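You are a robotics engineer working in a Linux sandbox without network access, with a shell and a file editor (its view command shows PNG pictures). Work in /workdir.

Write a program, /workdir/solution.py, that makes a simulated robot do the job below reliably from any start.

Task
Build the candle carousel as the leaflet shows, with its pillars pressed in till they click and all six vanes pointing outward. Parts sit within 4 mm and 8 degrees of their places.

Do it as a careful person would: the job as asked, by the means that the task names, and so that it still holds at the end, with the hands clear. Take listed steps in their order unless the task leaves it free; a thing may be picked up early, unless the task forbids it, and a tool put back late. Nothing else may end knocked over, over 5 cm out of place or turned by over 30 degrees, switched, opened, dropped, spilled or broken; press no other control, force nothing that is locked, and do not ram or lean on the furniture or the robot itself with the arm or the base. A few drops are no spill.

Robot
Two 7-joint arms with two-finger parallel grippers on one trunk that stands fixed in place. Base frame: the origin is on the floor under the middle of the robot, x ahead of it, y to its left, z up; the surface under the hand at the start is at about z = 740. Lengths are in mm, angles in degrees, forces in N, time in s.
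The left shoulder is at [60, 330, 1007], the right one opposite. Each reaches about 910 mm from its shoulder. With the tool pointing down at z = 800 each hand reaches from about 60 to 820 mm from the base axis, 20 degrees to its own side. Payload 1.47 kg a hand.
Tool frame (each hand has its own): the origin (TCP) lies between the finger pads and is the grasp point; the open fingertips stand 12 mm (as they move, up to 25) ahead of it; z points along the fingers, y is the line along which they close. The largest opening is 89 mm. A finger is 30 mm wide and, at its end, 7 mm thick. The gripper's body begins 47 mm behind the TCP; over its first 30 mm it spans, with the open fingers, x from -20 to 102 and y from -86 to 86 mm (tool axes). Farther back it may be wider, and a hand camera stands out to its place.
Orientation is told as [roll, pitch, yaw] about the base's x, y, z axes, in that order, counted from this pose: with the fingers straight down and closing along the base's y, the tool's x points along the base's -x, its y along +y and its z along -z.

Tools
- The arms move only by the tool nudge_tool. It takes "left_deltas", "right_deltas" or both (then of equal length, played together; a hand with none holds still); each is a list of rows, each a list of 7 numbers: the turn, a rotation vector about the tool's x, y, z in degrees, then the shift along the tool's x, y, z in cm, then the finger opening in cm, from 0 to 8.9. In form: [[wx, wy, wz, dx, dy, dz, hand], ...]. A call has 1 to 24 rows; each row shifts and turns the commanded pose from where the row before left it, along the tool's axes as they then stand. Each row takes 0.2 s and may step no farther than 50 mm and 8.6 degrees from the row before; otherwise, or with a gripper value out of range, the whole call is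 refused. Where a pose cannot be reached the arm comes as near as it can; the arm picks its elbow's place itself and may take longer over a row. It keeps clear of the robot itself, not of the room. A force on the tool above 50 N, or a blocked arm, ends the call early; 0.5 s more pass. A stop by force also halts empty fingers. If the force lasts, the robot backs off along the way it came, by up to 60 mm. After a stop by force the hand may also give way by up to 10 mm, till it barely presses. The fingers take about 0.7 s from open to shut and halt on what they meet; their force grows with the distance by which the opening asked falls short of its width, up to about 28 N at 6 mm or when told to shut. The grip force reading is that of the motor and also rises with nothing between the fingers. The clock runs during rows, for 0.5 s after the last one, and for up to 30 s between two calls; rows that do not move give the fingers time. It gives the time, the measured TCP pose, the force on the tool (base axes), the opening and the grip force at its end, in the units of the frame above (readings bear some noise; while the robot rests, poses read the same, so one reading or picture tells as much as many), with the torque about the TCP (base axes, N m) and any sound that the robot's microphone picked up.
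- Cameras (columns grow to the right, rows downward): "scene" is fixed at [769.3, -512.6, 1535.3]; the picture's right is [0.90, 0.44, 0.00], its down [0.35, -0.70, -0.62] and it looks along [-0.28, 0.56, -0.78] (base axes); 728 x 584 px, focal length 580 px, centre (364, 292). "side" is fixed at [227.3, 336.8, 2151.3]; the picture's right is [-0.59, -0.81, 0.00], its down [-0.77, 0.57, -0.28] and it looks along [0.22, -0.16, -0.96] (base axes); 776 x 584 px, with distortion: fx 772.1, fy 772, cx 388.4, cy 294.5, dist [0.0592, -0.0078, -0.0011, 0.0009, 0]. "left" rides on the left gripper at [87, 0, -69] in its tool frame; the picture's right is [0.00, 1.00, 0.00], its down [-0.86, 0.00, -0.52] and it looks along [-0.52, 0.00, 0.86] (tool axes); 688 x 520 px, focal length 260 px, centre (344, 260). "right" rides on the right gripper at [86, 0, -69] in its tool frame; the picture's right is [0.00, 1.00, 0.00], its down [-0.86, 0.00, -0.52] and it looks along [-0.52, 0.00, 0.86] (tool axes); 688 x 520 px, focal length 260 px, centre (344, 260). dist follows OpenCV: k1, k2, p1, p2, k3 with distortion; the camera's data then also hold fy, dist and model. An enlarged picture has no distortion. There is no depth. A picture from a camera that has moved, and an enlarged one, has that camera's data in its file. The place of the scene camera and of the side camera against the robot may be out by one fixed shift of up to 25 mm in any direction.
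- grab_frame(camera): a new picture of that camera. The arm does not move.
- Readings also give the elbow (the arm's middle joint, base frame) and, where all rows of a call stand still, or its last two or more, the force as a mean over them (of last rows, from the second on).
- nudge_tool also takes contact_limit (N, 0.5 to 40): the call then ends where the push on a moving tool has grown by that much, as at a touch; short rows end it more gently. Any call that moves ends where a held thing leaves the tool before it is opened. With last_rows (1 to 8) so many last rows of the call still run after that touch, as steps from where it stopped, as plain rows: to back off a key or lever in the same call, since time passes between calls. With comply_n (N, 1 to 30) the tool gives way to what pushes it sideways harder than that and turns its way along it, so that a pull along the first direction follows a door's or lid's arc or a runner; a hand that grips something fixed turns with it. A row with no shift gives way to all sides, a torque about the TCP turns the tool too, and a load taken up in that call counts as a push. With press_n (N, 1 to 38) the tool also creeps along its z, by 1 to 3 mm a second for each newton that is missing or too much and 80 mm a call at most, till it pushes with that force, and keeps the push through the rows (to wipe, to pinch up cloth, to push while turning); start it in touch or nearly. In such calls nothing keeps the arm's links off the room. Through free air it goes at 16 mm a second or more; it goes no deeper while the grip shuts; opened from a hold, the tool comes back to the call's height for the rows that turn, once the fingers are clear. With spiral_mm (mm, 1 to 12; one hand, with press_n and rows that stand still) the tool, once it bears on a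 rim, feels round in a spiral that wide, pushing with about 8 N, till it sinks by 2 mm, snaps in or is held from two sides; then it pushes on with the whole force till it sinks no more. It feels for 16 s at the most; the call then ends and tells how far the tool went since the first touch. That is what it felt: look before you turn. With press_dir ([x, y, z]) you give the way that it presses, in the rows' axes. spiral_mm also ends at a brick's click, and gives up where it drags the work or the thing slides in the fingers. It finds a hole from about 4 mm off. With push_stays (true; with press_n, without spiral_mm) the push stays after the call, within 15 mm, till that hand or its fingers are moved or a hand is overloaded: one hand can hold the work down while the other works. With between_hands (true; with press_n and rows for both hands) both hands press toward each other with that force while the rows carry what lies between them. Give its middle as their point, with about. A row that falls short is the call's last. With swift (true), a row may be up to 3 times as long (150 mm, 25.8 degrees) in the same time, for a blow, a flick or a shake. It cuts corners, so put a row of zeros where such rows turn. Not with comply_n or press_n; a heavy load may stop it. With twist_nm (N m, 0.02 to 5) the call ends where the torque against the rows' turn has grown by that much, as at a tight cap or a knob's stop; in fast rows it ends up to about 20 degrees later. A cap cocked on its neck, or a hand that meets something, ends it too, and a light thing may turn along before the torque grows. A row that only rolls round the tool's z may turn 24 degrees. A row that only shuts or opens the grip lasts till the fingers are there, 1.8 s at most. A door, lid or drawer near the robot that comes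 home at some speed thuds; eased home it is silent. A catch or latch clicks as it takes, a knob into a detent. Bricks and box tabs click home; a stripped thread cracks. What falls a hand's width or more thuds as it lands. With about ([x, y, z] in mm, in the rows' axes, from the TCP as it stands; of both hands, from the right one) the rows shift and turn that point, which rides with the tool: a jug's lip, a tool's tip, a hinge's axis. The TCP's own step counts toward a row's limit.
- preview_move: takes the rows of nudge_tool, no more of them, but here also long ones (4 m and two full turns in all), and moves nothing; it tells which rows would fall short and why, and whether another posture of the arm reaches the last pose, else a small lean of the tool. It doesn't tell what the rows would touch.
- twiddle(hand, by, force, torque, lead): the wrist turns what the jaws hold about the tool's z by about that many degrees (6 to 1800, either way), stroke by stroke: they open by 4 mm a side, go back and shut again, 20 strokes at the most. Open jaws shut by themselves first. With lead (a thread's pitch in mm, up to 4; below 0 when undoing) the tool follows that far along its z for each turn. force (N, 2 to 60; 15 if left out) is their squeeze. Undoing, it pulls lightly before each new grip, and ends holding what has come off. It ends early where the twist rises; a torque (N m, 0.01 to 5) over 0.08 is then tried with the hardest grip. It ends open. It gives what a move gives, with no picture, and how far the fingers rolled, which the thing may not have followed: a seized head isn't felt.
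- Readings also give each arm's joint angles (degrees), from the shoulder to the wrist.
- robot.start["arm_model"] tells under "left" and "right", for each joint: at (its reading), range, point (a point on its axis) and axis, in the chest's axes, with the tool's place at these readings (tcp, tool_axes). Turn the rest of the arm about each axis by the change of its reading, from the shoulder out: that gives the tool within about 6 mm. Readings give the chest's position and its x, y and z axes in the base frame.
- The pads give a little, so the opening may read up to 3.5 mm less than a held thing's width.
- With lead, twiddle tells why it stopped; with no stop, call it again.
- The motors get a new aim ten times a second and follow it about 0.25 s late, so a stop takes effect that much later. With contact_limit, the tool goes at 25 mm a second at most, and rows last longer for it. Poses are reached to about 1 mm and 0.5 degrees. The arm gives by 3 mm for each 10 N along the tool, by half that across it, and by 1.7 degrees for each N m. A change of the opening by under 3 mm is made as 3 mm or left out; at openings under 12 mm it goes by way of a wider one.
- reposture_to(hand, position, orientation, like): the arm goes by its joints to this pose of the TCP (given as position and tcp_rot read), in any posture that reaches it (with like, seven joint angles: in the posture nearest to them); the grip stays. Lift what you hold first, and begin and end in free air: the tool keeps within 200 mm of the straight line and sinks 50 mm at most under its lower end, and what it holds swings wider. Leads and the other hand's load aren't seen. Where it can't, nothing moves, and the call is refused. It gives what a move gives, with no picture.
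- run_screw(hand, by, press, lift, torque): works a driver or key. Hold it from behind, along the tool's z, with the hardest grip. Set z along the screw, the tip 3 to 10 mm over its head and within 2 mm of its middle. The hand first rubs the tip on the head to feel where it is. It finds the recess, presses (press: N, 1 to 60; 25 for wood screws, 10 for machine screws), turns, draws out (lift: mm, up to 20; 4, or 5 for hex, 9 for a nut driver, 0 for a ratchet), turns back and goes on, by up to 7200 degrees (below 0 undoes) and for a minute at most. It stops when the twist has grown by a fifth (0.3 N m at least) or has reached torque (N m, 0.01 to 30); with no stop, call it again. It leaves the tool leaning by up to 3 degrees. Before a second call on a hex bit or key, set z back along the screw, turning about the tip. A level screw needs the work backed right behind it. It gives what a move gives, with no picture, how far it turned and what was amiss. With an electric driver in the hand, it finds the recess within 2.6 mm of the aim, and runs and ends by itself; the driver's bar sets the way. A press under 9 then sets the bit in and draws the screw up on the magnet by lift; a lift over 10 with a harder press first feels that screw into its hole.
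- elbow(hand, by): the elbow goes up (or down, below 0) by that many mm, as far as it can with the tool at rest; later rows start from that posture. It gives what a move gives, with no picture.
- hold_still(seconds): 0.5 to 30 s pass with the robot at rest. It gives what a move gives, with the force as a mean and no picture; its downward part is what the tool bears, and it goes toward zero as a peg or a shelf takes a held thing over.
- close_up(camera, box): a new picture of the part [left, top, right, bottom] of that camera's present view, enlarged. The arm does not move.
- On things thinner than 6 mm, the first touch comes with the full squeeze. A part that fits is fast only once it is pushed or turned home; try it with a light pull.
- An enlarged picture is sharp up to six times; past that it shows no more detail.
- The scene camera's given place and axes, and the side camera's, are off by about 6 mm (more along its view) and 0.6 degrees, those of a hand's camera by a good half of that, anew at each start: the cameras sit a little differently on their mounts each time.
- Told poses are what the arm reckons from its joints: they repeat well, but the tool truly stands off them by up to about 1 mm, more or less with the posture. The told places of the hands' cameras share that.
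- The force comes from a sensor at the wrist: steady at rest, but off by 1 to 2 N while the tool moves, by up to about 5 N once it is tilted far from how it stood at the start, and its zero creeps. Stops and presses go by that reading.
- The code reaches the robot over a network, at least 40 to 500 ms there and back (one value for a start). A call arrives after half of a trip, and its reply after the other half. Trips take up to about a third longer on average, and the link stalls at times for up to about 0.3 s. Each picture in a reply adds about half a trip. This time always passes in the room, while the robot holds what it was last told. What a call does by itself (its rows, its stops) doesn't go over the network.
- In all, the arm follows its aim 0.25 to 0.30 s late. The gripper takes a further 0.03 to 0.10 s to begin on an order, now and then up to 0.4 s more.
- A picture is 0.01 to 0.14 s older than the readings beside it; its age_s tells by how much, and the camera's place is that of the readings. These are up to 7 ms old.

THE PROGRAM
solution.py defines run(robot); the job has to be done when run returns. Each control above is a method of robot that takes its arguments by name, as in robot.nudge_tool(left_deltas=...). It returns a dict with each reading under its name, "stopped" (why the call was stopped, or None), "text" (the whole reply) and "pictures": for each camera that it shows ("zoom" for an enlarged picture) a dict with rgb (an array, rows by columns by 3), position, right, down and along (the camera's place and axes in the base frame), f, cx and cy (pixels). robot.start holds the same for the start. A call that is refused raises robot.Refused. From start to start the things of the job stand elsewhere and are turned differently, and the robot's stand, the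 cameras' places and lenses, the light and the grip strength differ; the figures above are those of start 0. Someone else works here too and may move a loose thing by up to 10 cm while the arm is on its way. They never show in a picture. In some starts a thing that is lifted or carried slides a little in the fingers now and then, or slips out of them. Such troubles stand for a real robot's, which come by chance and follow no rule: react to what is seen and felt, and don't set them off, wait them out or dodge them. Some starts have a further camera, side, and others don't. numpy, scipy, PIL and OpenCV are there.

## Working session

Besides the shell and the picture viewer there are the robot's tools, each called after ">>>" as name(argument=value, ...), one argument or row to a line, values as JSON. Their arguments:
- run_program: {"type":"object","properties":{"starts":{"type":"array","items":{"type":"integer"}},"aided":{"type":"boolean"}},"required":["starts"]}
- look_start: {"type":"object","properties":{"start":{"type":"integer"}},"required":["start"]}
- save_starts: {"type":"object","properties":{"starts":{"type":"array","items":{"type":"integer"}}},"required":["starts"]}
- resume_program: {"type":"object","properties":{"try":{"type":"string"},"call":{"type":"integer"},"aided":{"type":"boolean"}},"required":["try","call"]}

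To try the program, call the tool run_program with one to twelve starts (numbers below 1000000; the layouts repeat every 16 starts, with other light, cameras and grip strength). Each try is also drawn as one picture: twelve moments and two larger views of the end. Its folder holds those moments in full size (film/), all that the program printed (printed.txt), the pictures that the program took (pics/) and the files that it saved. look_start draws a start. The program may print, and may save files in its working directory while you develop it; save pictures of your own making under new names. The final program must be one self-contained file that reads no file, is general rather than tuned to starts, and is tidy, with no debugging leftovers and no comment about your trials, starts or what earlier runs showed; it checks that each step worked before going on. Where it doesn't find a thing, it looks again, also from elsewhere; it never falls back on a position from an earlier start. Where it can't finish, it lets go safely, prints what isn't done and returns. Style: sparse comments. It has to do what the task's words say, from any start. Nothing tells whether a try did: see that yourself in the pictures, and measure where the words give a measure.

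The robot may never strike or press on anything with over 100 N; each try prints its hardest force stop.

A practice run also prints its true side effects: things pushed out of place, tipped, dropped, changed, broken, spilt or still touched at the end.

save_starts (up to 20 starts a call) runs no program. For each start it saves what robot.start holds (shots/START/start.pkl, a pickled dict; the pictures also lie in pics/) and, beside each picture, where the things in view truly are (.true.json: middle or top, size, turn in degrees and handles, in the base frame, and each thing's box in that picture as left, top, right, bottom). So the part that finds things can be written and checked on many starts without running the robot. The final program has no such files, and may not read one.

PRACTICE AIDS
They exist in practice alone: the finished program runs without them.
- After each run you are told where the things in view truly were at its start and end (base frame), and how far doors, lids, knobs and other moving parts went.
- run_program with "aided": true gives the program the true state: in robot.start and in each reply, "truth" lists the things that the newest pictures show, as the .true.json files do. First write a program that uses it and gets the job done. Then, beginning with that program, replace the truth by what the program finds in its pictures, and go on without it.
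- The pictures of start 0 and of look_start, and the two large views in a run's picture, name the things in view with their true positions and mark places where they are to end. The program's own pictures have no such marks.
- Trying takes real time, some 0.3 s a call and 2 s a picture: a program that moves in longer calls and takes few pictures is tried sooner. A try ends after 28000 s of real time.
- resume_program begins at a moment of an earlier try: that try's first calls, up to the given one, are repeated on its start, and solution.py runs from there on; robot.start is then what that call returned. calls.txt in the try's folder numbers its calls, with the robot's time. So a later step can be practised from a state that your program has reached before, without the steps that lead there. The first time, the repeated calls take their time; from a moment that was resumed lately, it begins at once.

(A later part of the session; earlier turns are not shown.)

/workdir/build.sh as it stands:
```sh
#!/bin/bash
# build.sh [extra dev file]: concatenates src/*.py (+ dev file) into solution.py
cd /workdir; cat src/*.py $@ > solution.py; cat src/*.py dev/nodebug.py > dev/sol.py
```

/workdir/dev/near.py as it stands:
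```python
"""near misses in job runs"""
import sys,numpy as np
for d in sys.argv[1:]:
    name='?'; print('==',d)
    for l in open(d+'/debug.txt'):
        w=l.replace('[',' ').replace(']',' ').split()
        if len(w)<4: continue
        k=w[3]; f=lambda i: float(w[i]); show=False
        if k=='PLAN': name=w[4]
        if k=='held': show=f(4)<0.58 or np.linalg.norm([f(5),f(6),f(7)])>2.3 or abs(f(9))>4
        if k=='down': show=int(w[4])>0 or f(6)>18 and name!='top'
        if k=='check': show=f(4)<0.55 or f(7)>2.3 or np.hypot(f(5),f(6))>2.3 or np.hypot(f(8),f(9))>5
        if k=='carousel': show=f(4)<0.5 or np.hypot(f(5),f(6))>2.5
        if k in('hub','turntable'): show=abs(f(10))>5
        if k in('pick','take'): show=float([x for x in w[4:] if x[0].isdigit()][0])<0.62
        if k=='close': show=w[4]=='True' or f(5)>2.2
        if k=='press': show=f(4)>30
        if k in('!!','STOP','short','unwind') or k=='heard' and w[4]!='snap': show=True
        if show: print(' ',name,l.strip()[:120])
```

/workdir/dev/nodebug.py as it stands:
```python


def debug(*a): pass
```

```bash
cd /workdir && python3 -c "import black" 2>&1 | tail -1; python3 -c "import pyflakes" 2>&1 | tail -1; cat dev/final.py; python3 dev/final.py v/final.py; awk '{l=length($0); if(l>120)a++; if(l>130)b++; if(l>140)c++} END{print NR,a,b,c}' v/final.py; cat src/60_picture.py src/70_fit.py
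```

```text
ModuleNotFoundError: No module named 'black'
ModuleNotFoundError: No module named 'pyflakes'
"""Writes the tidy file (argument) from src and lists names that are never used."""
import glob,re,sys,ast,collections
text=''.join(open(f).read() for f in sorted(glob.glob('/workdir/src/*.py')))
lines=[l for l in text.split('\n') if not l.strip().startswith('debug(') and not l.endswith('#D')]
text='\n'.join(lines).replace(' q = fit(',' fit(')
text=re.sub(r'\n+(# -{20})',r'\n\n\n\1',text)
assert 'debug' not in text
open(sys.argv[1],'w').write(text)
tree=ast.parse(text)
loads=collections.Counter(n.id for n in ast.walk(tree) if isinstance(n,ast.Name) and isinstance(n.ctx,ast.Load))
attrs=collections.Counter(n.attr for n in ast.walk(tree) if isinstance(n,ast.Attribute) and isinstance(n.ctx,ast.Load))
for n in ast.walk(tree):
    if isinstance(n,(ast.FunctionDef,ast.ClassDef)) and not loads[n.name] and not attrs[n.name] and not n.name.startswith('__'): print('unused def',n.name)
    if isinstance(n,ast.Attribute) and isinstance(n.ctx,ast.Store) and not attrs[n.attr]: print('unused attr',n.attr,n.lineno)
    if isinstance(n,ast.FunctionDef):
        own={m.id for m in ast.walk(n) if isinstance(m,ast.Name) and isinstance(m.ctx,ast.Load)}
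        for m in ast.walk(n):
            if isinstance(m,ast.Name) and isinstance(m.ctx,ast.Store) and m.id not in own and m.id!='_': print('unused local',n.name,m.id)
            if isinstance(m,ast.arg) and m.arg not in own and m.arg!='self': print('unused arg',n.name,m.arg)
for n in tree.body:
    if isinstance(n,ast.Assign):
        for m in ast.walk(n):
            if isinstance(m,ast.Name) and isinstance(m.ctx,ast.Store) and not loads[m.id]: print('unused global',m.id)
print(len(text.split('\n')),'lines, longest',max(map(len,text.split('\n'))),'over 140:',sum(len(l)>140 for l in text.split('\n')))
2158 lines, longest 180 over 140: 25
2157 115 55 25


# ---------------------------------------------------------------- pictures

class Picture:
    def __init__(self, shot, arm):
        self.arm, self.tool = arm, arm.tool
        self.rgb, self.f, self.centre = np.asarray(shot["rgb"]), shot["f"], np.array([shot["cx"], shot["cy"]]) - 0.5
        self.told = pose(spin(rotvec(np.array([shot["right"], shot["down"], shot["along"]]).T)), shot["position"])
        self.size = np.array(self.rgb.shape[1::-1])
        self.gripper = [Piece(apply(hand.tool, grid(*box) * (1, side, 1))) for hand in (arm, arm.other) if apart(hand.tool, arm.tool)[0] < 250
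                        for box in gripper_boxes(hand.width + 0.5)[:9] for side in (1, -1)]

    @property
    def fingers(self):
        return self.cover(piece.vertices for piece in self.gripper)

    @property
    def camera(self):
        return self.told @ self.arm.lens

    def project(self, points, camera=None):
        camera = self.camera if camera is None else camera
        local = (points - camera[:3, 3]) @ camera[:3, :3]
        return local[..., :2] * (self.f / np.maximum(local[..., 2:], 1.0)) + self.centre

    def ground(self, height):
        """For each pixel, where its ray meets the level plane."""
        rays = np.insert((grid(*map(np.arange, self.size)) - self.centre) / self.f, 2, 1, axis=1) @ self.camera[:3, :3].T
        points = self.camera[:2, 3] + rays[:, :2] * (height - self.camera[2, 3]) / np.minimum(rays[:, 2:], -1e-6)
        return np.swapaxes(points.reshape(*self.size, 2), 0, 1)

    @lru_cache(20)
    def blurred(self, level):
        return cv2.GaussianBlur(self.rgb.astype(np.float32), (0, 0), 0.8 * 2 ** level)

    def tones(self, level=0):
        """The logarithms of red over green, of blue over green and of green."""
        r, g, b = np.moveaxis(np.log(self.blurred(level) + 4), 2, 0)
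        return np.stack([r - g, b - g, g], 2)

    @lru_cache(10)
    def colour_maps(self):
        """How much each pixel looks like each of the colours, judged against the table's."""
        r, b, light = np.moveaxis(self.tones() - np.float32(self.arm.tint), 2, 0)
        hue, lit = np.degrees(np.arctan2(-b, r)), ramp(light, -1.3, -1.0)
        rgb = self.blurred(0)
        glaring = ramp(rgb[..., 0], 248, 253) * ramp(rgb[..., 1] - rgb[..., 2], 15, 30)
        wood = np.maximum(ramp(r, 0.07, 0.13) * ramp(r, 0.6, 0.5) * ramp(hue, 6, 12) * lit, glaring)
        red = ramp(r, 0.42, 0.6) * ramp(hue, 14, 8)
        green = ramp(-r - b, 0.08, 0.17) * ramp(r, 0, -0.05)
        brown = ramp(r, 0.22, 0.28) * ramp(r, 0.58, 0.48) * ramp(hue, 20, 14) * ramp(light, 0.02, -0.13)
        white = ramp(r + 0.05 * glaring, 0.06, 0.11) * ramp(r, 0.5, 0.36) * ramp(hue, 20, 12) * lit
        paper = ramp(r + b, 0.05, 0.1) * (1 - wood) * ramp(light, -0.15, 0.05)
        table = ramp(np.hypot(r, b), 0.085, 0.05) * lit * (1 - glaring)
        return np.float16([red, green, brown, wood, wood, white, paper, table, np.ones_like(r)])

    def likeness(self, colours, uv):
        uv = np.rint(uv).clip(0, self.size - 1).astype(int)
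        return np.float32(self.colour_maps()[colours, uv[..., 1], uv[..., 0]])

    def cover(self, bodies):
        """The pixels that convex bodies, given by their corners, would cover."""
        mask = np.zeros(self.rgb.shape[:2], np.uint8)
        for points in bodies:
            ahead = (points - self.camera[:3, 3]) @ self.camera[:3, 2] > 5
            if ahead.sum() > 2:
                paint(mask, self.project(points[ahead]), 1)
        return mask

    def sees(self, points, things):
        """Which points lie in the picture with neither the gripper nor one of the things before them."""
        eye, uv = self.camera[:3, 3], self.project(points)
        seen = np.all((uv > 3) & (uv < self.size - 4), 1) & ((points - eye) @ self.camera[:3, 2] > 20)
        points = points + 0.4 * unit(eye - points)
        for piece in self.gripper:
            seen[seen] = ~piece.hides(eye, points[seen])
        for thing in things:
            near = seen & (norm(np.cross(unit(points - eye), thing.middle - eye), axis=1) < thing.shape.radius)
            if near.any():
                back = inv(thing.pose)
                local_eye, local = apply(back, eye), apply(back, points[near])
                seen[near] = ~np.any([piece.hides(local_eye, local) for piece in thing.shape.pieces], 0)
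        return seen


def ramp(value, zero, one):
    return np.clip((value - zero) / (one - zero), 0, 1)


def sample(image, uv):
    return cv2.remap(image, np.float32(uv[..., 0]), np.float32(uv[..., 1]), cv2.INTER_LINEAR, borderMode=cv2.BORDER_REPLICATE)


def table_tones(picture):
    """The tones of the table: the greenest large patch in front of the robot."""
    points = grid(np.arange(430, 850, 6), np.arange(-450, 450, 6), [TABLE_Z])
    tones = sample(picture.tones(1), picture.project(points[picture.sees(points, [])])[None])[0]
    tones = tones[tones[:, 2] > np.median(tones[:, 2]) - 0.6]
    found = np.median(tones[tones[:, 0] <= np.percentile(tones[:, 0], 25)], 0)
    for _ in range(3):
        found = np.median(tones[norm(tones[:, :2] - found[:2], axis=1) < 0.045], 0)
    return found


class Camera:
    """Takes pictures with one hand's camera and finds places to look from."""
    AIM = np.array([-0.34, 0, 0.94])
    ATTITUDES = tool_pose([[0, 0, 0, *polar(lean, a)[:2], yaw] for lean in (0, 15, 30, 45)
                           for a in range(0, 360, 45 if lean else 360) for yaw in range(0, 360, 20)])[:, :3, :3]

    def __init__(self, arm):
        self.arm, self.wide = arm, None

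    def whole(self):
        self.arm.settle()
        self.wide = Picture(self.arm.robot.grab_frame(camera=self.arm.side)["pictures"][self.arm.side], self.arm)
        self.mount = inv(self.arm.tool) @ self.wide.told
        if self.arm.tint is None:
            self.arm.tint = table_tones(self.wide)
        return self.wide

    def snap(self, points, border=10.0):
        """An enlarged picture that takes in the points and a border round them."""
        arm, size = self.arm, self.wide.size
        arm.settle()
        around = (np.reshape(points, (-1, 1, 3)) + border * np.r_[np.eye(3), -np.eye(3)]).reshape(-1, 3)
        seen = self.wide.project(around, arm.tool @ self.mount @ arm.lens).clip(0, size)
        half = size / 2 * np.clip((np.ptp(seen, axis=0) / size).max(), 1 / 6, 1)
        centre = np.clip((seen.min(0) + seen.max(0)) / 2, half, size - half)
        box = np.r_[centre - half, centre + half].round().astype(int).tolist()
        return Picture(arm.robot.close_up(camera=arm.side, box=box)["pictures"]["zoom"], arm)

    def viewpoints(self, point, distance, before, varied, slants):
        """The best few free tool poses with the point in view, from another side than in the pictures before."""
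        arm, r = self.arm, self.ATTITUDES
        sight = r @ self.AIM
        tools, slant = pose(r, point - distance * sight - r @ self.mount[:3, 3]), between(sight, -Z)
        cost = arm.kin.best(tools)[0] + ((slant - slant.clip(*slants)) / 10) ** 2 + apart(tools, arm.tool)[1] / 60
        for picture in before:
            cost += 8 * np.exp(-(between(sight, point - picture.told[:3, 3]) / 24) ** 2)
            if varied:
                cost += 6 * np.exp(-(apart(tools, picture.tool)[1] / 65) ** 2) + 5 * np.exp(-(between(r[:, :, 2], picture.tool[:3, 2]) / 28) ** 2)
        shares = np.linspace(0.1, 0.85, 16)
        line = point - sight[:, None] * (distance * (1 - shares))[:, None]
        gap = np.minimum(arm.world.distance(line, arm.world.standing()), box_distance(gripper_boxes(arm.other.width), apply(inv(arm.other.tool), line)))
        cost += 6 * ramp((gap / shares).min(1), 20, 0)
        order = np.argsort(cost)[:min(120, np.isfinite(cost).sum())]
        return tools[order][arm.margins(tools[order], WIDE_OPEN * (not arm.held)) > 20][:3] if len(order) else ()

    def go_to_view(self, point, distance, before=(), varied=False, slants=(0, 28)):
        arm = self.arm
        for tool in (tool for far in (distance, distance + 120) for tool in self.viewpoints(point, far, before, varied, slants)):
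            try:
                arm.travel(tool)
            except Missing:
                raise
            except Setback:
                continue
            if not arm.held and arm.opening != WIDE_OPEN:
                arm.fingers(WIDE_OPEN)
            return
        raise Setback("no place to look from")


# ---------------------------------------------------------------- fitting shapes to the edges in pictures

def outline(thing, picture, others, most=260):
    """The visible edge points of a thing: their rows in its shape, and which of them lie on its silhouette."""
    shape = thing.shape
    view = unit(apply(inv(thing.pose), picture.camera[:3, 3]) - shape.edges[:, 0])
    one, two = np.sum(shape.edges[:, 2] * view, 1), np.sum(shape.edges[:, 3] * view, 1)
    rim = one * two < 0
    rows = np.flatnonzero((rim | shape.crease & (np.minimum(one, two) > 0.12)) & (np.abs(np.sum(shape.edges[:, 1] * view, 1)) < 0.95))
    rows = np.r_[thinned(rows[~shape.mouth[rows]], most), rows[shape.mouth[rows]]]
    rows = rows[picture.sees(apply(thing.pose, shape.edges[rows, 0] + np.outer(shape.mouth[rows], Z)), [thing] + others)]
    return rows, rim[rows]


class Matches:
    """For each outline point, the likeliest edge across it within about `reach` mm."""
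    STEPS = np.arange(-12, 13)

    def __init__(self, thing, picture, rows, rim, reach):
        edges, r, eye = thing.shape.edges[rows], thing.pose[:3, :3], picture.camera[:3, 3]
        self.picture, self.rim, self.mouth, self.local = picture, rim, thing.shape.mouth[rows], edges[:, 0]
        self.points, tangent = apply(thing.pose, edges[:, 0]), edges[:, 1] @ r.T
        self.normals = unit(np.cross(tangent, self.points - eye))
        outward = np.where(self.mouth[:, None], np.cross(edges[:, 1], Z), edges[:, 2] + edges[:, 3]) @ r.T
        self.normals *= np.sign(np.sum(self.normals * outward, 1) + 1e-9)[:, None]
        uv = picture.project(self.points)
        along = unit(picture.project(self.points + 0.1 * tangent) - uv)
        self.across = along[:, ::-1] * (1, -1)
        scale = np.sum((picture.project(self.points + 0.1 * self.normals) - uv) * self.across, 1) * 10
        self.across *= np.sign(scale)[:, None]
        self.pixel = 1 / np.abs(scale)
        width = np.maximum(reach / self.pixel, 1.3)
        step = np.maximum(width / 5, 0.6)
        line = uv[:, None] + self.across[:, None] * (self.STEPS * step[:, None])[..., None]
        level = int(np.clip(np.log2(np.median(step)) + 0.5, 0, 3))
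        values = np.mean([sample(picture.blurred(level), line + along[:, None] * s * 2 ** level) for s in (-1.2, 0, 1.2)], 0)
        slope = norm(values[:, 2:] - values[:, :-2], axis=2) / (values[:, 1:-1].mean(2) + 25) / (2 * step[:, None]) * 2 ** level
        middle = slope[:, 1:-1]
        worth = np.where((middle >= slope[:, :-2]) & (middle > slope[:, 2:]), middle ** 2 / (middle ** 2 + 0.045 ** 2), 0)
        inward = line[:, 2:-2] - self.across[:, None] * 2.5 * 1.5 ** level
        worth *= np.where(rim[:, None], 0.25 + 0.75 * picture.likeness(thing.shape.edge_colours[rows][:, None], inward), 0.6)
        grey = values.max(2)
        worth *= np.where(self.mouth[:, None], 1.7 * np.clip(2.5 - 2.5 * grey[:, :-4] / (grey[:, 4:] + 1), 0, 1), 1)
        i, k = np.arange(len(rows)), (worth * np.exp(-0.5 * (self.STEPS[2:-2] * (step / width)[:, None]) ** 2)).argmax(1)
        low, top, high = slope[i, k], slope[i, k + 1], slope[i, k + 2]
        shift = (self.STEPS[k + 2] + np.clip(0.5 * (low - high) / np.minimum(low - 2 * top + high, -1e-9), -1, 1)) * step
        self.uv, self.error, self.worth = uv + self.across * shift[:, None], shift * self.pixel, worth[i, k]
        self.weight = self.worth / (1 + (shift / (0.6 * width)) ** 2) ** 2 * np.where(self.mouth, 2, 1)


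def fit(things, pictures, world, shift, tilt, reach=2.0, frame=None, guess=0):
    """Moves the things as one to suit the pictures and returns the share of their outline that was found.

    `shift` and `tilt` are the expected errors along and about the axes of `frame`; `guess` is the start, in units of these.
    """
    frame = pose(p=things[0].middle) if frame is None else frame
    spread = np.r_[np.broadcast_to(shift, 3), np.radians(np.broadcast_to(tilt, 3))]
    starts, x = [inv(frame) @ thing.pose for thing in things], guess * spread

    def move():
        for thing, start in zip(things, starts):
            thing.pose = frame @ pose(spin(np.degrees(x[3:])), x[:3]) @ start

    move()
    for i in range(int(np.log(reach / 0.35) / 0.33) + 4):
        near = max(reach * 0.72 ** i, 0.35)
        if i % 2 == 0:
            seen = [(t, p, *outline(t, p, [o for o in world.things if o is not t])) for t in things for p in pictures]
        found = [Matches(*entry, near) for entry in seen if len(entry[2]) > 5]
        # The seventh unknown lets all outlines seem a little too wide or too narrow.
        normal, pull = np.diag(np.r_[spread, 0.25] ** -2), np.r_[-x / spread ** 2, 0]
        for m in found:
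            rates = np.c_[m.normals @ frame[:3, :3], np.cross(m.points - apply(frame, x[:3]), m.normals) @ frame[:3, :3], m.rim]
            weight = m.weight * 30 / max(len(rates), 80) / (0.15 ** 2 + (0.5 * m.pixel) ** 2 + (0.15 * near) ** 2)
            normal += (rates.T * weight) @ rates
            pull += (rates.T * weight) @ m.error
        x += np.linalg.solve(normal, pull)[:6]
        move()
    hits = [(np.minimum(m.worth / 0.5, 1) * np.exp(-0.5 * (m.error / np.hypot(0.45, 0.9 * m.pixel)) ** 2))[m.rim | m.mouth] for m in found]
    return sum(h.sum() for h in hits) / max(sum(map(len, hits)), 25)


def refit(things, pictures, world, shift, tilt, frame=None, good=0.7, tries=8):
    """Like fit, but while the outline is not found well it starts anew, allowing for errors three times as wide."""
    frame = pose(p=things[0].middle) if frame is None else frame
    starts, rng = [thing.pose for thing in things], np.random.default_rng(2)
    best = fit(things, pictures, world, shift, tilt, 2.0, frame), [thing.pose for thing in things]
    wide = np.r_[np.broadcast_to(shift, 3), np.broadcast_to(tilt, 3)] * 3
    for i in range(tries):
        if best[0] < good:
            for thing, start in zip(things, starts):
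                thing.pose = start
            quality = fit(things, pictures, world, wide[:3], wide[3:], 4.0, frame, rng.normal(size=6) * 0.8 * (i > 0)) - 0.1
            if quality > best[0]:
                best = quality, [thing.pose for thing in things]
    for thing, at in zip(things, best[1]):
        thing.pose = at
    return best[0]


def register(picture, anchors, world):
    """Corrects the place from which a picture was taken by things whose poses are known."""
    poses = [thing.pose for thing in anchors]
    if fit(anchors, [picture], world, 0.8, 0.3, 3.0, picture.camera) > 0.4:
        picture.told = poses[0] @ inv(anchors[0].pose) @ picture.told
    for thing, at in zip(anchors, poses):
        thing.pose = at


def align_holes(thing, pictures, world, shift=0.0):
    """Turns a thing about its own axis, and shifts it in its plane, till its holes lie on black spots."""
    shape, steps = thing.shape, np.arange(-shift, shift + 0.1, 1.5)
    holes = np.array([at for at in shape.holes if all(norm((at - t.seat[:3, 3])[:2]) > 2 for t in world.things if t.parent is thing)])
    if not len(holes):
        return
    half = 180 / shape.order if len(holes) == len(shape.holes) else 180
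    moves = grid(steps, steps, [0], np.arange(-half, half, 1.0))
    poses, dark = thing.pose @ upright(moves[:, :3], moves[:, 3]), 0
    for picture in pictures:
        grey, blur = np.log(picture.blurred(0).max(2) + 4), 1.2 * picture.f / norm(thing.middle - picture.camera[:3, 3])
        before = hulls(t for t in world.things if t.middle[2] > thing.middle[2] + 10 and t.parent is not thing)
        face = np.median(sample(grey, picture.project(apply(poses[::7], holes))))
        spots = ramp(face - grey, 0.35, 0.9) * (1 - (picture.cover(before) | picture.fingers))
        dark = dark + sample(cv2.GaussianBlur(np.float32(spots), (0, 0), blur), picture.project(apply(poses, holes)).reshape(len(steps) ** 2, -1, 2)).reshape(len(poses), -1).sum(1)
    if dark.max() > 0.4:
        thing.pose = poses[np.argmax(dark * (1 - 0.2 * np.abs(moves[:, 3]) / 180))]


def align_rotor(rotor, pictures, world):
    """Turns a rotor till its holes and its load cover just those parts of its face that are black or of the load's colours."""
    disc, family, angles = rotor.shape.pieces[0], world.family(rotor), np.arange(-180, 180, 2.0)
    marks = [apply(rotor.pose, at + polar(4.3, np.arange(0, 360, 45.0))) for at in rotor.shape.holes] + hulls(family[1:])
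    before = [t for t in world.things if t not in family and t.middle[2] > apply(rotor.pose, disc.high)[2] and t.shape is not TURNTABLE]
    turns, scores = rotor.pose @ upright(np.zeros(3), angles) @ inv(rotor.pose), np.zeros(len(angles))
    for picture in pictures:
        face = picture.cover([apply(rotor.pose, disc.vertices[disc.vertices[:, 2] > 6])]) > picture.cover(hulls(before) + hulls([rotor])[1:]) | picture.fingers
        if face.any():
            maps, grey = np.float32(picture.colour_maps()[:, face]), np.log(picture.blurred(0).max(2)[face] + 4)
            load = maps[[piece.colour for thing in family[1:] for piece in thing.shape.pieces]].max(0, initial=0)
            signs = np.maximum(load - maps[disc.colour], 2 * ramp(np.median(grey) - grey, 0.35, 0.9) - 1)
            scores += [signs @ picture.cover([apply(t, points) for points in marks])[face] for t in turns]
    rotor.pose = turns[np.argmax(scores - 0.35 * np.ptp(scores) * np.minimum(np.abs(angles) / 30, 1))] @ rotor.pose


def fit_rotor(rotor, pictures, world):
    """Fits a rotor, which its load may have tipped to any side as far as its bearing allows."""
    height, play = (12, 2.5) if rotor.shape is HUB else (-5, 1.0)
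    start, found = rotor.pose, []
    for lean in [np.zeros(3), *polar(2.5 / play, VANE_ANGLES)]:
        if not any(quality > 0.6 for quality, _ in found):
            rotor.pose = start
            quality = fit([rotor], pictures, world, (0.6, 0.6, 0.4), (play, play, 2), 2.5, start @ pose(p=height * Z), np.r_[0, 0, 0, lean])
            found.append((quality - 0.04 * bool(found), rotor.pose))
    quality, rotor.pose = max(found, key=lambda entry: entry[0])
    debug("rotor", rotor.shape.name, quality, (inv(start) @ rotor.pose)[:3, 3], rotvec((inv(start) @ rotor.pose)[:3, :3]), len(found))


def calibrate(base, pictures):
    """Finds how the hand cameras truly sit, and with them the base's place, from views of the base."""
    arms = list({picture.arm: None for picture in pictures})
    for reach in (3.0, 1.0):
        found = []
        for picture in pictures:
            copy, others = Thing(BASE, base.pose), World()
            align_holes(copy, [picture], others, 18 * (reach > 1))
            if fit([copy], [picture], others, (reach, reach, 6), (0.7, 0.7, 2), reach) > 0.45:
                if found:
                    copy.pose = copy.pose @ upright(np.zeros(3), -90 * np.round(angle_about(Z, first, copy.pose[:3, 0]) / 90))
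                else:
                    first = copy.pose[:3, 0]
                found.append(Matches(copy, picture, *outline(copy, picture, []), 0.4))

        def lens(x, arm):
            own = x[4 + 6 * arms.index(arm):][:6]
            return pose(spin(own[3:]), own[:3])

        def errors(x):
            rows = [(x[2:3] - TABLE_Z - BASE_TOP) / 2, x[4:] / np.tile([4, 4, 4, 0.4, 0.4, 0.4], len(arms))]
            for m in found:
                uv = m.picture.project(apply(upright(x[:3], x[3]), m.local), m.picture.told @ lens(x, m.picture.arm))
                rows.append(np.sum((uv - m.uv) * m.across, 1) * m.pixel * np.sqrt(m.weight) * (np.abs(m.local[:, 2] + 1) < 1.5) * 2)
            return np.concatenate(rows)

        if any(sum(m.picture.arm is arm for m in found) < 3 for arm in arms):
            raise Setback("too few good views of the base")
        x = least_squares(errors, np.r_[base.pose[:3, 3], heading(first), np.zeros(6 * len(arms))], loss="soft_l1").x
        base.pose = upright(x[:3], x[3])
        for arm in arms:
            arm.lens = lens(x, arm)
```

```bash
cd /workdir && ./build.sh dev/rec.py && cp -r src src_022 && grep -c "TEST" solution.py; rm -rf runs/019_start2[0135]/pics; df -h . | tail -1
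```

```text
0
/dev/vda        252G  3.1G   79G   4% /
```

>>> run_program(
  starts=[31,32,34,36,37,39],
)

```text
start 31: the program ran to its end; ended at 1326 s after 624 calls; force stops 0; side effects: none; picture: runs/022_start31/film.png
truly, at the start (base frame, mm): carousel base middle [646.0, 200.0, 758.0], turned -86.0 degrees; green turntable middle [737.0, 398.0, 823.0], turned -91.0 degrees; red toadstool middle [547.0, 585.0, 772.0], turned -91.0 degrees; red toadstool middle [472.0, 500.0, 763.0], turned 138.0 degrees; red toadstool middle [471.0, 376.0, 763.0], turned 124.0 degrees; carousel top plate middle [721.0, 542.0, 777.0], turned -91.0 degrees; red fan hub middle [620.0, 411.0, 774.0], turned -91.0 degrees; fan vane middle [534.0, -27.0, 763.0], turned -99.0 degrees; fan vane middle [515.0, -140.0, 763.0], turned -99.0 degrees; fan vane middle [603.0, -38.0, 763.0], turned -99.0 degrees; fan vane middle [584.0, -152.0, 763.0], turned -99.0 degrees; fan vane middle [672.0, -50.0, 763.0], turned -99.0 degrees; fan vane middle [653.0, -163.0, 763.0], turned -99.0 degrees; thin red candle middle [607.0, 583.0, 779.0], turned -91.0 degrees; thin red candle middle [605.0, 525.0, 779.0], turned -91.0 degrees; thin red candle middle [538.0, 417.0, 779.0], turned -91.0 degrees
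truly, at the end (base frame, mm): carousel base middle [646.0, 199.0, 758.0], turned -86.0 degrees; green turntable middle [646.0, 199.0, 827.0], turned -141.0 degrees; red toadstool middle [656.0, 225.0, 787.0], turned 41.0 degrees; red toadstool middle [618.0, 195.0, 787.0], turned -84.0 degrees; red toadstool middle [663.0, 177.0, 787.0], turned 114.0 degrees; carousel top plate middle [645.0, 199.0, 876.0], turned 94.0 degrees; red fan hub middle [646.0, 199.0, 913.0], turned -46.0 degrees; fan vane middle [602.0, 246.0, 912.0], turned 134.0 degrees; fan vane middle [709.0, 215.0, 912.0], turned 14.0 degrees; fan vane middle [628.0, 138.0, 912.0], turned -106.0 degrees; fan vane middle [691.0, 153.0, 912.0], turned -46.0 degrees; fan vane middle [664.0, 261.0, 912.0], turned 74.0 degrees; fan vane middle [584.0, 184.0, 912.0], turned -166.0 degrees; thin red candle middle [652.0, 111.0, 797.0], turned -162.0 degrees; thin red candle middle [640.0, 287.0, 797.0], turned 5.0 degrees; thin red candle middle [734.0, 205.0, 797.0], turned -17.0 degrees
1326.1 c624 p104 !! The carousel is built.
cpu 154 pics 105 mem 475

start 32: the program ran to its end; ended at 1323 s after 668 calls; force stops 0; side effects: none; picture: runs/022_start32/film.png
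truly, at the start (base frame, mm): carousel base middle [589.0, 113.0, 758.0], turned -99.0 degrees; green turntable middle [744.0, 315.0, 816.0], turned -178.0 degrees; red toadstool middle [421.0, 543.0, 763.0], turned 126.0 degrees; red toadstool middle [487.0, 565.0, 763.0], turned -70.0 degrees; red toadstool middle [406.0, 297.0, 750.0], turned 54.0 degrees; carousel top plate middle [635.0, 482.0, 777.0], turned -90.0 degrees; red fan hub middle [442.0, 455.0, 774.0], turned 128.0 degrees; fan vane middle [468.0, -103.0, 763.0], turned -87.0 degrees; fan vane middle [447.0, -232.0, 755.0], turned -51.0 degrees; fan vane middle [538.0, -100.0, 763.0], turned -87.0 degrees; fan vane middle [544.0, -214.0, 763.0], turned -87.0 degrees; fan vane middle [608.0, -96.0, 763.0], turned -87.0 degrees; fan vane middle [615.0, -285.0, 755.0], turned 61.0 degrees; thin red candle middle [520.0, 520.0, 779.0], turned -90.0 degrees; thin red candle middle [520.0, 462.0, 779.0], turned -90.0 degrees; thin red candle middle [456.0, 352.0, 779.0], turned -90.0 degrees
truly, at the end (base frame, mm): carousel base middle [589.0, 113.0, 758.0], turned -100.0 degrees; green turntable middle [589.0, 113.0, 827.0], turned 47.0 degrees; red toadstool middle [582.0, 86.0, 787.0], turned -116.0 degrees; red toadstool middle [616.0, 121.0, 787.0], turned -147.0 degrees; red toadstool middle [568.0, 132.0, 787.0], turned 173.0 degrees; carousel top plate middle [589.0, 112.0, 876.0], turned 80.0 degrees; red fan hub middle [589.0, 113.0, 913.0], turned -122.0 degrees; fan vane middle [525.0, 115.0, 912.0], turned 178.0 degrees; fan vane middle [620.0, 57.0, 912.0], turned -62.0 degrees; fan vane middle [623.0, 168.0, 912.0], turned 58.0 degrees; fan vane middle [559.0, 170.0, 912.0],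 turned 118.0 degrees; fan vane middle [556.0, 58.0, 912.0], turned -122.0 degrees; fan vane middle [653.0, 111.0, 912.0], turned -2.0 degrees; thin red candle middle [604.0, 200.0, 797.0], turned -56.0 degrees; thin red candle middle [574.0, 26.0, 797.0], turned -159.0 degrees; thin red candle middle [502.0, 128.0, 797.0], turned 88.0 degrees
1322.7 c668 p105 !! The carousel is built.
cpu 159 pics 106 mem 439

start 34: the program ran to its end; ended at 1437 s after 647 calls; force stops 0; side effects: none; picture: runs/022_start34/film.png
truly, at the start (base frame, mm): carousel base middle [465.0, 62.0, 758.0], turned -93.0 degrees; green turntable middle [512.0, 287.0, 823.0], turned -92.0 degrees; red toadstool middle [390.0, 520.0, 763.0], turned 79.0 degrees; red toadstool middle [322.0, 418.0, 772.0], turned -92.0 degrees; red toadstool middle [274.0, 272.0, 763.0], turned 6.0 degrees; carousel top plate middle [498.0, 431.0, 777.0], turned -92.0 degrees; red fan hub middle [404.0, 239.0, 774.0], turned 179.0 degrees; fan vane middle [314.0, -178.0, 755.0], turned -23.0 degrees; fan vane middle [328.0, -302.0, 755.0], turned -15.0 degrees; fan vane middle [398.0, -156.0, 763.0], turned -84.0 degrees; fan vane middle [409.0, -270.0, 763.0], turned -84.0 degrees; fan vane middle [468.0, -149.0, 763.0], turned -84.0 degrees; fan vane middle [436.0, -378.0, 752.0], turned 160.0 degrees; thin red candle middle [384.0, 474.0, 779.0], turned -92.0 degrees; thin red candle middle [382.0, 416.0, 779.0], turned -92.0 degrees; thin red candle middle [314.0, 309.0, 779.0], turned -92.0 degrees
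truly, at the end (base frame, mm): carousel base middle [465.0, 62.0, 758.0], turned -93.0 degrees; green turntable middle [465.0, 62.0, 827.0], turned 83.0 degrees; red toadstool middle [438.0, 65.0, 787.0], turned 100.0 degrees; red toadstool middle [482.0, 84.0, 787.0], turned -62.0 degrees; red toadstool middle [476.0, 36.0, 787.0], turned 48.0 degrees; carousel top plate middle [464.0, 62.0, 876.0], turned -3.0 degrees; red fan hub middle [465.0, 62.0, 913.0], turned 26.0 degrees; fan vane middle [518.0, 26.0, 912.0], turned -34.0 degrees; fan vane middle [412.0, 98.0, 912.0], turned 146.0 degrees; fan vane middle [460.0, -2.0, 912.0], turned -95.0 degrees; fan vane middle [470.0, 126.0, 912.0], turned 86.0 degrees; fan vane middle [523.0, 90.0, 912.0], turned 26.0 degrees; fan vane middle [407.0, 35.0, 912.0], turned -154.0 degrees; thin red candle middle [461.0, -26.0, 797.0], turned 179.0 degrees; thin red candle middle [377.0, 66.0, 797.0], turned 61.0 degrees; thin red candle middle [469.0, 150.0, 797.0], turned 42.0 degrees
1437.2 c647 p105 !! The carousel is built.
cpu 162 pics 106 mem 437

start 36: the program ran to its end; ended at 1455 s after 716 calls; force stops 0; side effects: none; picture: runs/022_start36/film.png
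truly, at the start (base frame, mm): carousel base middle [639.0, -51.0, 758.0], turned -94.0 degrees; green turntable middle [717.0, 153.0, 823.0], turned -98.0 degrees; red toadstool middle [553.0, 418.0, 750.0], turned 2.0 degrees; red toadstool middle [541.0, 302.0, 772.0], turned -98.0 degrees; red toadstool middle [533.0, 245.0, 772.0], turned -98.0 degrees; carousel top plate middle [717.0, 299.0, 777.0], turned -98.0 degrees; red fan hub middle [609.0, 146.0, 774.0], turned 3.0 degrees; fan vane middle [519.0, -207.0, 755.0], turned -29.0 degrees; fan vane middle [605.0, -460.0, 755.0], turned 48.0 degrees; fan vane middle [598.0, -256.0, 763.0], turned -96.0 degrees; fan vane middle [587.0, -370.0, 763.0], turned -96.0 degrees; fan vane middle [668.0, -262.0, 763.0], turned -96.0 degrees; fan vane middle [657.0, -377.0, 763.0], turned -96.0 degrees; thin red candle middle [608.0, 352.0, 779.0], turned -98.0 degrees; thin red candle middle [600.0, 294.0, 779.0], turned -98.0 degrees; thin red candle middle [522.0, 194.0, 779.0], turned -98.0 degrees
truly, at the end (base frame, mm): carousel base middle [639.0, -51.0, 758.0], turned -94.0 degrees; green turntable middle [639.0, -51.0, 827.0], turned -112.0 degrees; red toadstool middle [635.0, -24.0, 787.0], turned -106.0 degrees; red toadstool middle [665.0, -62.0, 787.0], turned -20.0 degrees; red toadstool middle [617.0, -68.0, 787.0], turned -137.0 degrees; carousel top plate middle [639.0, -51.0, 876.0], turned -94.0 degrees; red fan hub middle [639.0, -51.0, 913.0], turned -19.0 degrees; fan vane middle [590.0, -93.0, 912.0], turned -139.0 degrees; fan vane middle [699.0, -73.0, 912.0], turned -19.0 degrees; fan vane middle [627.0, 12.0, 912.0], turned 101.0 degrees; fan vane middle [687.0, -9.0, 912.0],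 turned 41.0 degrees; fan vane middle [650.0, -114.0, 912.0], turned -79.0 degrees; fan vane middle [578.0, -30.0, 912.0], turned 161.0 degrees; thin red candle middle [551.0, -46.0, 797.0], turned 25.0 degrees; thin red candle middle [645.0, 37.0, 797.0], turned 88.0 degrees; thin red candle middle [633.0, -139.0, 797.0], turned -103.0 degrees
 246.0 c130 p22 !! Setback: the toadstool has to be grasped in another way
 352.3 c174 p27 !! Setback: the toadstool is no longer where it was
1454.5 c716 p113 !! The carousel is built.
cpu 314 pics 114 mem 450

start 37: the program ran to its end; ended at 1207 s after 738 calls; force stops 0; side effects: none; picture: runs/022_start37/film.png
truly, at the start (base frame, mm): carousel base middle [588.0, 35.0, 758.0], turned -104.0 degrees; green turntable middle [656.0, 277.0, 823.0], turned -84.0 degrees; red toadstool middle [410.0, 243.0, 750.0], turned -88.0 degrees; red toadstool middle [392.0, 389.0, 750.0], turned -96.0 degrees; red toadstool middle [417.0, 185.0, 763.0], turned 122.0 degrees; carousel top plate middle [621.0, 418.0, 777.0], turned -84.0 degrees; red fan hub middle [538.0, 274.0, 774.0], turned -84.0 degrees; fan vane middle [436.0, -218.0, 755.0], turned -38.0 degrees; fan vane middle [432.0, -361.0, 755.0], turned -61.0 degrees; fan vane middle [526.0, -196.0, 763.0], turned -88.0 degrees; fan vane middle [531.0, -311.0, 763.0], turned -88.0 degrees; fan vane middle [596.0, -194.0, 763.0], turned -88.0 degrees; fan vane middle [601.0, -308.0, 763.0], turned -88.0 degrees; thin red candle middle [502.0, 443.0, 779.0], turned -84.0 degrees; thin red candle middle [508.0, 385.0, 779.0], turned -84.0 degrees; thin red candle middle [457.0, 269.0, 779.0], turned -84.0 degrees
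truly, at the end (base frame, mm): carousel base middle [588.0, 35.0, 758.0], turned -104.0 degrees; green turntable middle [588.0, 35.0, 827.0], turned 69.0 degrees; red toadstool middle [562.0, 45.0, 787.0], turned 23.0 degrees; red toadstool middle [593.0, 8.0, 787.0], turned 144.0 degrees; red toadstool middle [610.0, 53.0, 787.0], turned 135.0 degrees; carousel top plate middle [588.0, 34.0, 876.0], turned 166.0 degrees; red fan hub middle [588.0, 35.0, 913.0], turned 146.0 degrees; fan vane middle [641.0, -1.0, 912.0], turned -34.0 degrees; fan vane middle [583.0, -29.0, 912.0], turned -94.0 degrees; fan vane middle [646.0, 63.0, 912.0], turned 26.0 degrees; fan vane middle [592.0, 99.0, 912.0], turned 86.0 degrees; fan vane middle [535.0, 71.0, 912.0], turned 146.0 degrees; fan vane middle [530.0, 7.0, 912.0], turned -154.0 degrees; thin red candle middle [673.0, 13.0, 797.0], turned 143.0 degrees; thin red candle middle [610.0, 120.0, 797.0], turned -95.0 degrees; thin red candle middle [503.0, 57.0, 797.0], turned 50.0 degrees
1206.5 c733 p105 !! The carousel is built.
cpu 197 pics 106 mem 445

start 39: the program ran to its end; ended at 1227 s after 624 calls; force stops 0; side effects: none; picture: runs/022_start39/film.png
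truly, at the start (base frame, mm): carousel base middle [444.0, 97.0, 758.0], turned -113.0 degrees; green turntable middle [555.0, 338.0, 823.0], turned -90.0 degrees; red toadstool middle [395.0, 568.0, 763.0], turned -47.0 degrees; red toadstool middle [327.0, 569.0, 763.0], turned -73.0 degrees; red toadstool middle [275.0, 399.0, 763.0], turned -119.0 degrees; carousel top plate middle [535.0, 482.0, 777.0], turned -90.0 degrees; red fan hub middle [438.0, 348.0, 774.0], turned -90.0 degrees; fan vane middle [358.0, -154.0, 763.0], turned -83.0 degrees; fan vane middle [325.0, -289.0, 750.0], turned 77.0 degrees; fan vane middle [428.0, -145.0, 763.0], turned -83.0 degrees; fan vane middle [442.0, -259.0, 763.0], turned -83.0 degrees; fan vane middle [497.0, -136.0, 763.0], turned -83.0 degrees; fan vane middle [512.0, -250.0, 763.0], turned -83.0 degrees; thin red candle middle [420.0, 520.0, 779.0], turned -90.0 degrees; thin red candle middle [420.0, 462.0, 779.0], turned -90.0 degrees; thin red candle middle [356.0, 352.0, 779.0], turned -90.0 degrees
truly, at the end (base frame, mm): carousel base middle [444.0, 97.0, 758.0], turned -113.0 degrees; green turntable middle [444.0, 97.0, 827.0], turned -122.0 degrees; red toadstool middle [420.0, 84.0, 787.0], turned 17.0 degrees; red toadstool middle [445.0, 125.0, 787.0], turned -131.0 degrees; red toadstool middle [468.0, 82.0, 787.0], turned 172.0 degrees; carousel top plate middle [444.0, 96.0, 876.0], turned 157.0 degrees; red fan hub middle [444.0, 97.0, 913.0], turned 48.0 degrees; fan vane middle [401.0, 49.0, 912.0], turned -132.0 degrees; fan vane middle [507.0, 83.0, 912.0], turned -12.0 degrees; fan vane middle [464.0, 35.0, 912.0], turned -72.0 degrees; fan vane middle [488.0, 144.0, 912.0], turned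 48.0 degrees; fan vane middle [425.0, 158.0, 912.0], turned 108.0 degrees; fan vane middle [382.0, 110.0, 912.0], turned 168.0 degrees; thin red candle middle [410.0, 16.0, 797.0], turned -8.0 degrees; thin red candle middle [364.0, 132.0, 797.0], turned -11.0 degrees; thin red candle middle [480.0, 178.0, 797.0], turned -32.0 degrees
1226.7 c624 p107 !! The carousel is built.
cpu 137 pics 108 mem 478
```

```bash
cd /workdir && python3 dev/near.py runs/022* 2>&1 | cut -c1-170
```

```text
== runs/022_start31
  toadstool 279.8 c139 p24 down 1 True -1.72 [ 0.2 -0.9  1.1] [-0.5  0.5  0. ] [ -0.8   0.7 -10.4]
  toadstool 311.8 c155 p27 held 0.56 [0.3 0.3 0.1] [-0.1 -0.4  0.1] 1
  vane 1326.1 c624 p104 !! The carousel is built.
== runs/022_start32
  toadstool 233.3 c120 p21 short left [ -18.   16.   -5.   76.    6.   77. -104.] [ 622.  538. 1108.   -0.  -12.  100.] [ 620.  542.
  toadstool 310.7 c154 p25 short right [-119.   70.  132.  108.  -54.  111.  -74.] [ 358. -599. 1114.   -0.   -8. -100.] [ 360. -600
  pillar 458.8 c229 p36 down 1 True 0.61 [-0.5 -0.4  0.4] [-0.5  0.5  0. ] [  0.1  -0.1 -11.4]
  pillar 628.6 c314 p48 down 1 True 0.16 [0.2 0.  0.2] [0.  0.5 0. ] [  1.    0.5 -11.8]
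  candle 803.4 c405 p62 down 1 True 12.99 [-0.3  0.3  0. ] [ 0. -1.  0.] [-0.3 -0.5 -3. ]
  vane 1322.7 c668 p105 !! The carousel is built.
== runs/022_start34
  vane 1372.0 c617 p100 carousel 0.65 [ 2.  -2.1  0.1] [-0.1 -0.2  2.1]
  vane 1437.2 c647 p105 !! The carousel is built.
== runs/022_start36
  toadstool 246.0 c130 p22 !! Setback: the toadstool has to be grasped in another way
  toadstool 301.5 c153 p25 held 0.72 [-1.1 -0.1 -3.1] [-0.8  0.8  0. ] 2
  toadstool 322.3 c162 p25 down 1 True -0.86 [ 1.  -2.7  0.5] [ 0.  -0.5  0. ] [-0.5 -0.2 -9.6]
  toadstool 352.3 c174 p27 pick toadstool 0.35 [0.2 0.8 0.1] [-0.  -0.1 -0.3]
  toadstool 352.3 c174 p27 !! Setback: the toadstool is no longer where it was
  toadstool 465.5 c225 p36 short right [ 34.  54.  32.  74. -56.  39.  51.] [ 510.  280.  845.   17.  -24. -144.] [ 510.  279.  839.
  hub 1078.1 c525 p84 held 0.56 [-0.2 -0.1  4.2] [-0.   1.3  0.7] 1
  hub 1102.1 c536 p85 held 0.61 [-0.2 -0.3  5.3] [-0.6  0.2  3.6] 2
  vane 1386.5 c676 p106 check 0.73 [ 1.  -2.   2.5] [0.2 3.4 1.7]
  vane 1454.5 c716 p113 !! The carousel is built.
== runs/022_start37
  toadstool 218.0 c135 p23 unwind right [ -17.  -21.  -22.  114.   -3.   79. -118.] [ 359. -600. 1110.   -0.   -8. -100.] [554.  47.
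  toadstool 264.9 c219 p24 down 1 True -2.00 [-1.6 -0.2  0.8] [0.  0.5 0. ] [  0.5   0.9 -10.7]
  hub 861.7 c540 p77 held 0.56 [-0.1  0.2 -0. ] [-0.3  0.2  0.2] 1
  vane 1087.0 c659 p95 close False 2.36
  vane 1206.5 c733 p105 !! The carousel is built.
== runs/022_start39
  pillar 392.6 c209 p37 turntable 1 [-0.1  0.1 -0. ] [-0.3 -0.  -5.8]
  vane 945.0 c478 p82 held 0.38 [ 0.  -0.1  0.2] [ 0.3 -0.3  1.2] 1
  vane 961.7 c486 p83 held 0.65 [ 3.1 -0.9  1. ] [-0.5 -8.9  2.3] 2
  vane 1226.7 c624 p107 !! The carousel is built.
```

View /workdir/runs/022_start36/film.png

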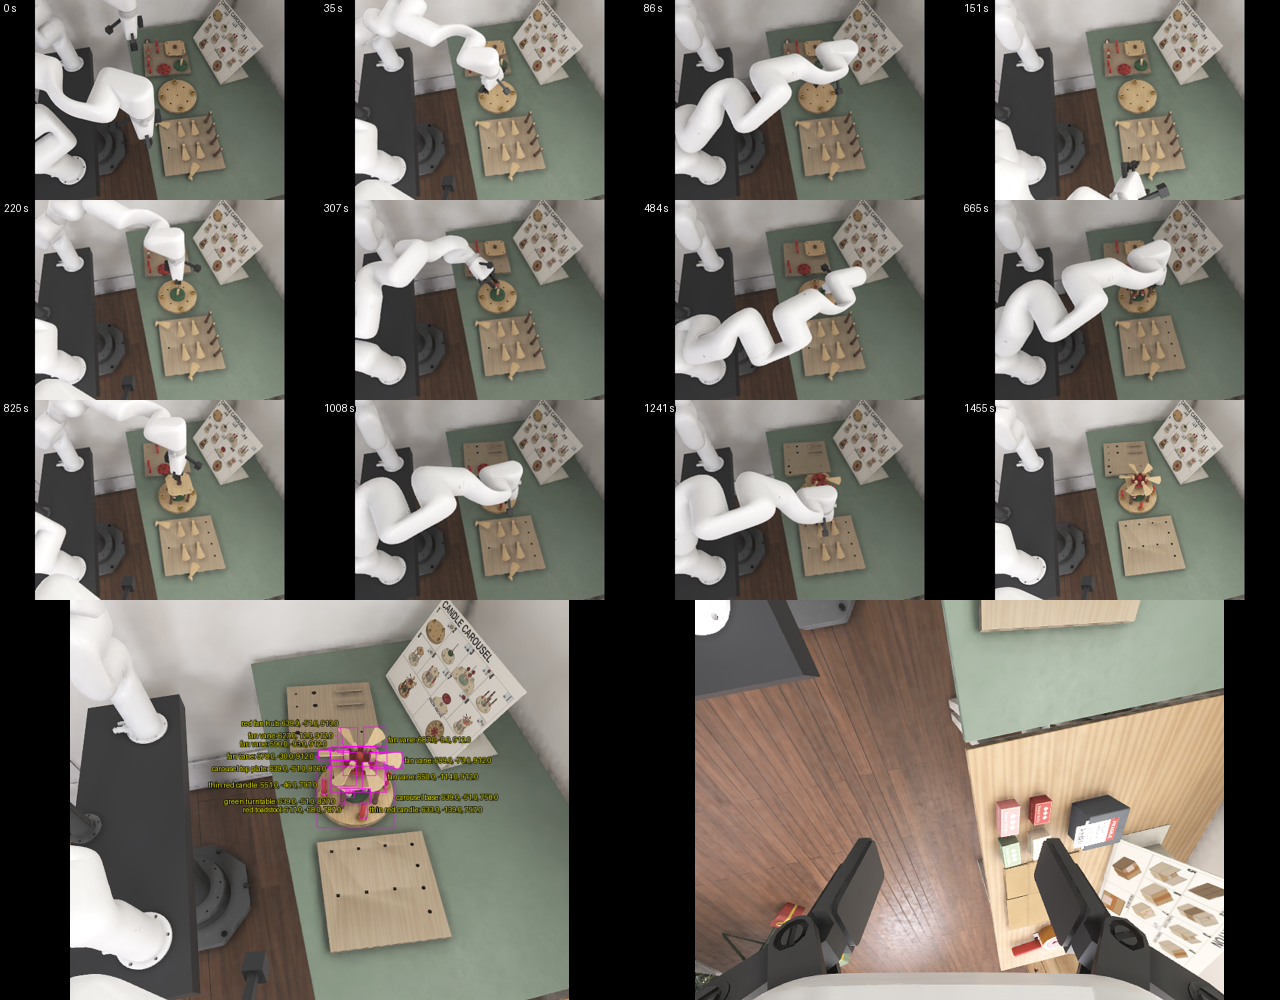

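```bash
cd /workdir/dev && sed -n '/ 2[0-9][0-9]\.[0-9] c/p;/ 3[0-9][0-9]\.[0-9] c/p' ../runs/022_start36/debug.txt | grep -v "rotor\|carousel\|turntable" | cut -c1-150 | head -40; python3 rv.py 22 36 22 23 27b 28
```

```text
 201.0 c114 p20 down 0 True -1.78 [ 0.2 -0.1  0.2] [0. 0. 0.] [  0.    0.1 -15.8]
 205.2 c118 p21 check 0.72 [-0.4  0.2 -1.3] [ 0.  -0.3  0. ]
 205.2 c118 p21 PLAN toadstool left 28.19 24.00 [556. 430. 772.  -4.   2.  85.] False
 225.3 c122 p22 pick toadstool 0.82 [-0.8  0.5  0.1] [ 0.1  0.  -0.9]
 229.4 c123 p22 close False 0.54
 230.5 c124 p22 width 24.40 [0.  0.3 0. ]
 232.6 c125 p22 seating left inf
 232.6 c125 p22 handover inf
 232.6 c125 p22 set down [508.9  63.8 747.3]
 246.0 c130 p22 !! Setback: the toadstool has to be grasped in another way
 246.0 c130 p22 PLAN toadstool right 8.76 24.00 [481.  72. 773.  -3. -19. -18.] False
 270.4 c137 p23 pick toadstool 0.77 [ 1.8 -0.6 -0.2] [ 0.4  1.3 -1.1]
 275.4 c138 p23 close False 1.78
 276.7 c139 p23 width 24.80 [ 0.5 -1.   0.3]
 278.8 c140 p23 seating right 3.87
 290.2 c146 p24 held 0.62 [ 0.3  0.2 -0.4] [-0.  -2.2  0.1] 1
 301.5 c153 p25 held 0.72 [-1.1 -0.1 -3.1] [-0.8  0.8  0. ] 2
 312.4 c157 p25 down 0 True 5.84 [ 1.1 -2.7  0.4] [0. 0. 0.] [-0.   0.4 -2.9]
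 314.8 c158 p25 on 5.64 [ 1.2 -3.1  0.8]
 322.3 c162 p25 down 1 True -0.86 [ 1.  -2.7  0.5] [ 0.  -0.5  0. ] [-0.5 -0.2 -9.6]
 326.5 c166 p26 check 0.81 [ 0.3  0.2 -1.3] [-0.5  1.7 -0.2]
 326.5 c166 p26 PLAN toadstool left 4.91 24.00 [545. 237. 800.  24.  12.   7.] False
 352.3 c174 p27 pick toadstool 0.35 [0.2 0.8 0.1] [-0.  -0.1 -0.3]
 352.3 c174 p27 !! Setback: the toadstool is no longer where it was
 396.1 c197 p32 PLAN toadstool left 3.16 24.00 [ 527.  237.  800.    5.   -6. -133.] False
```

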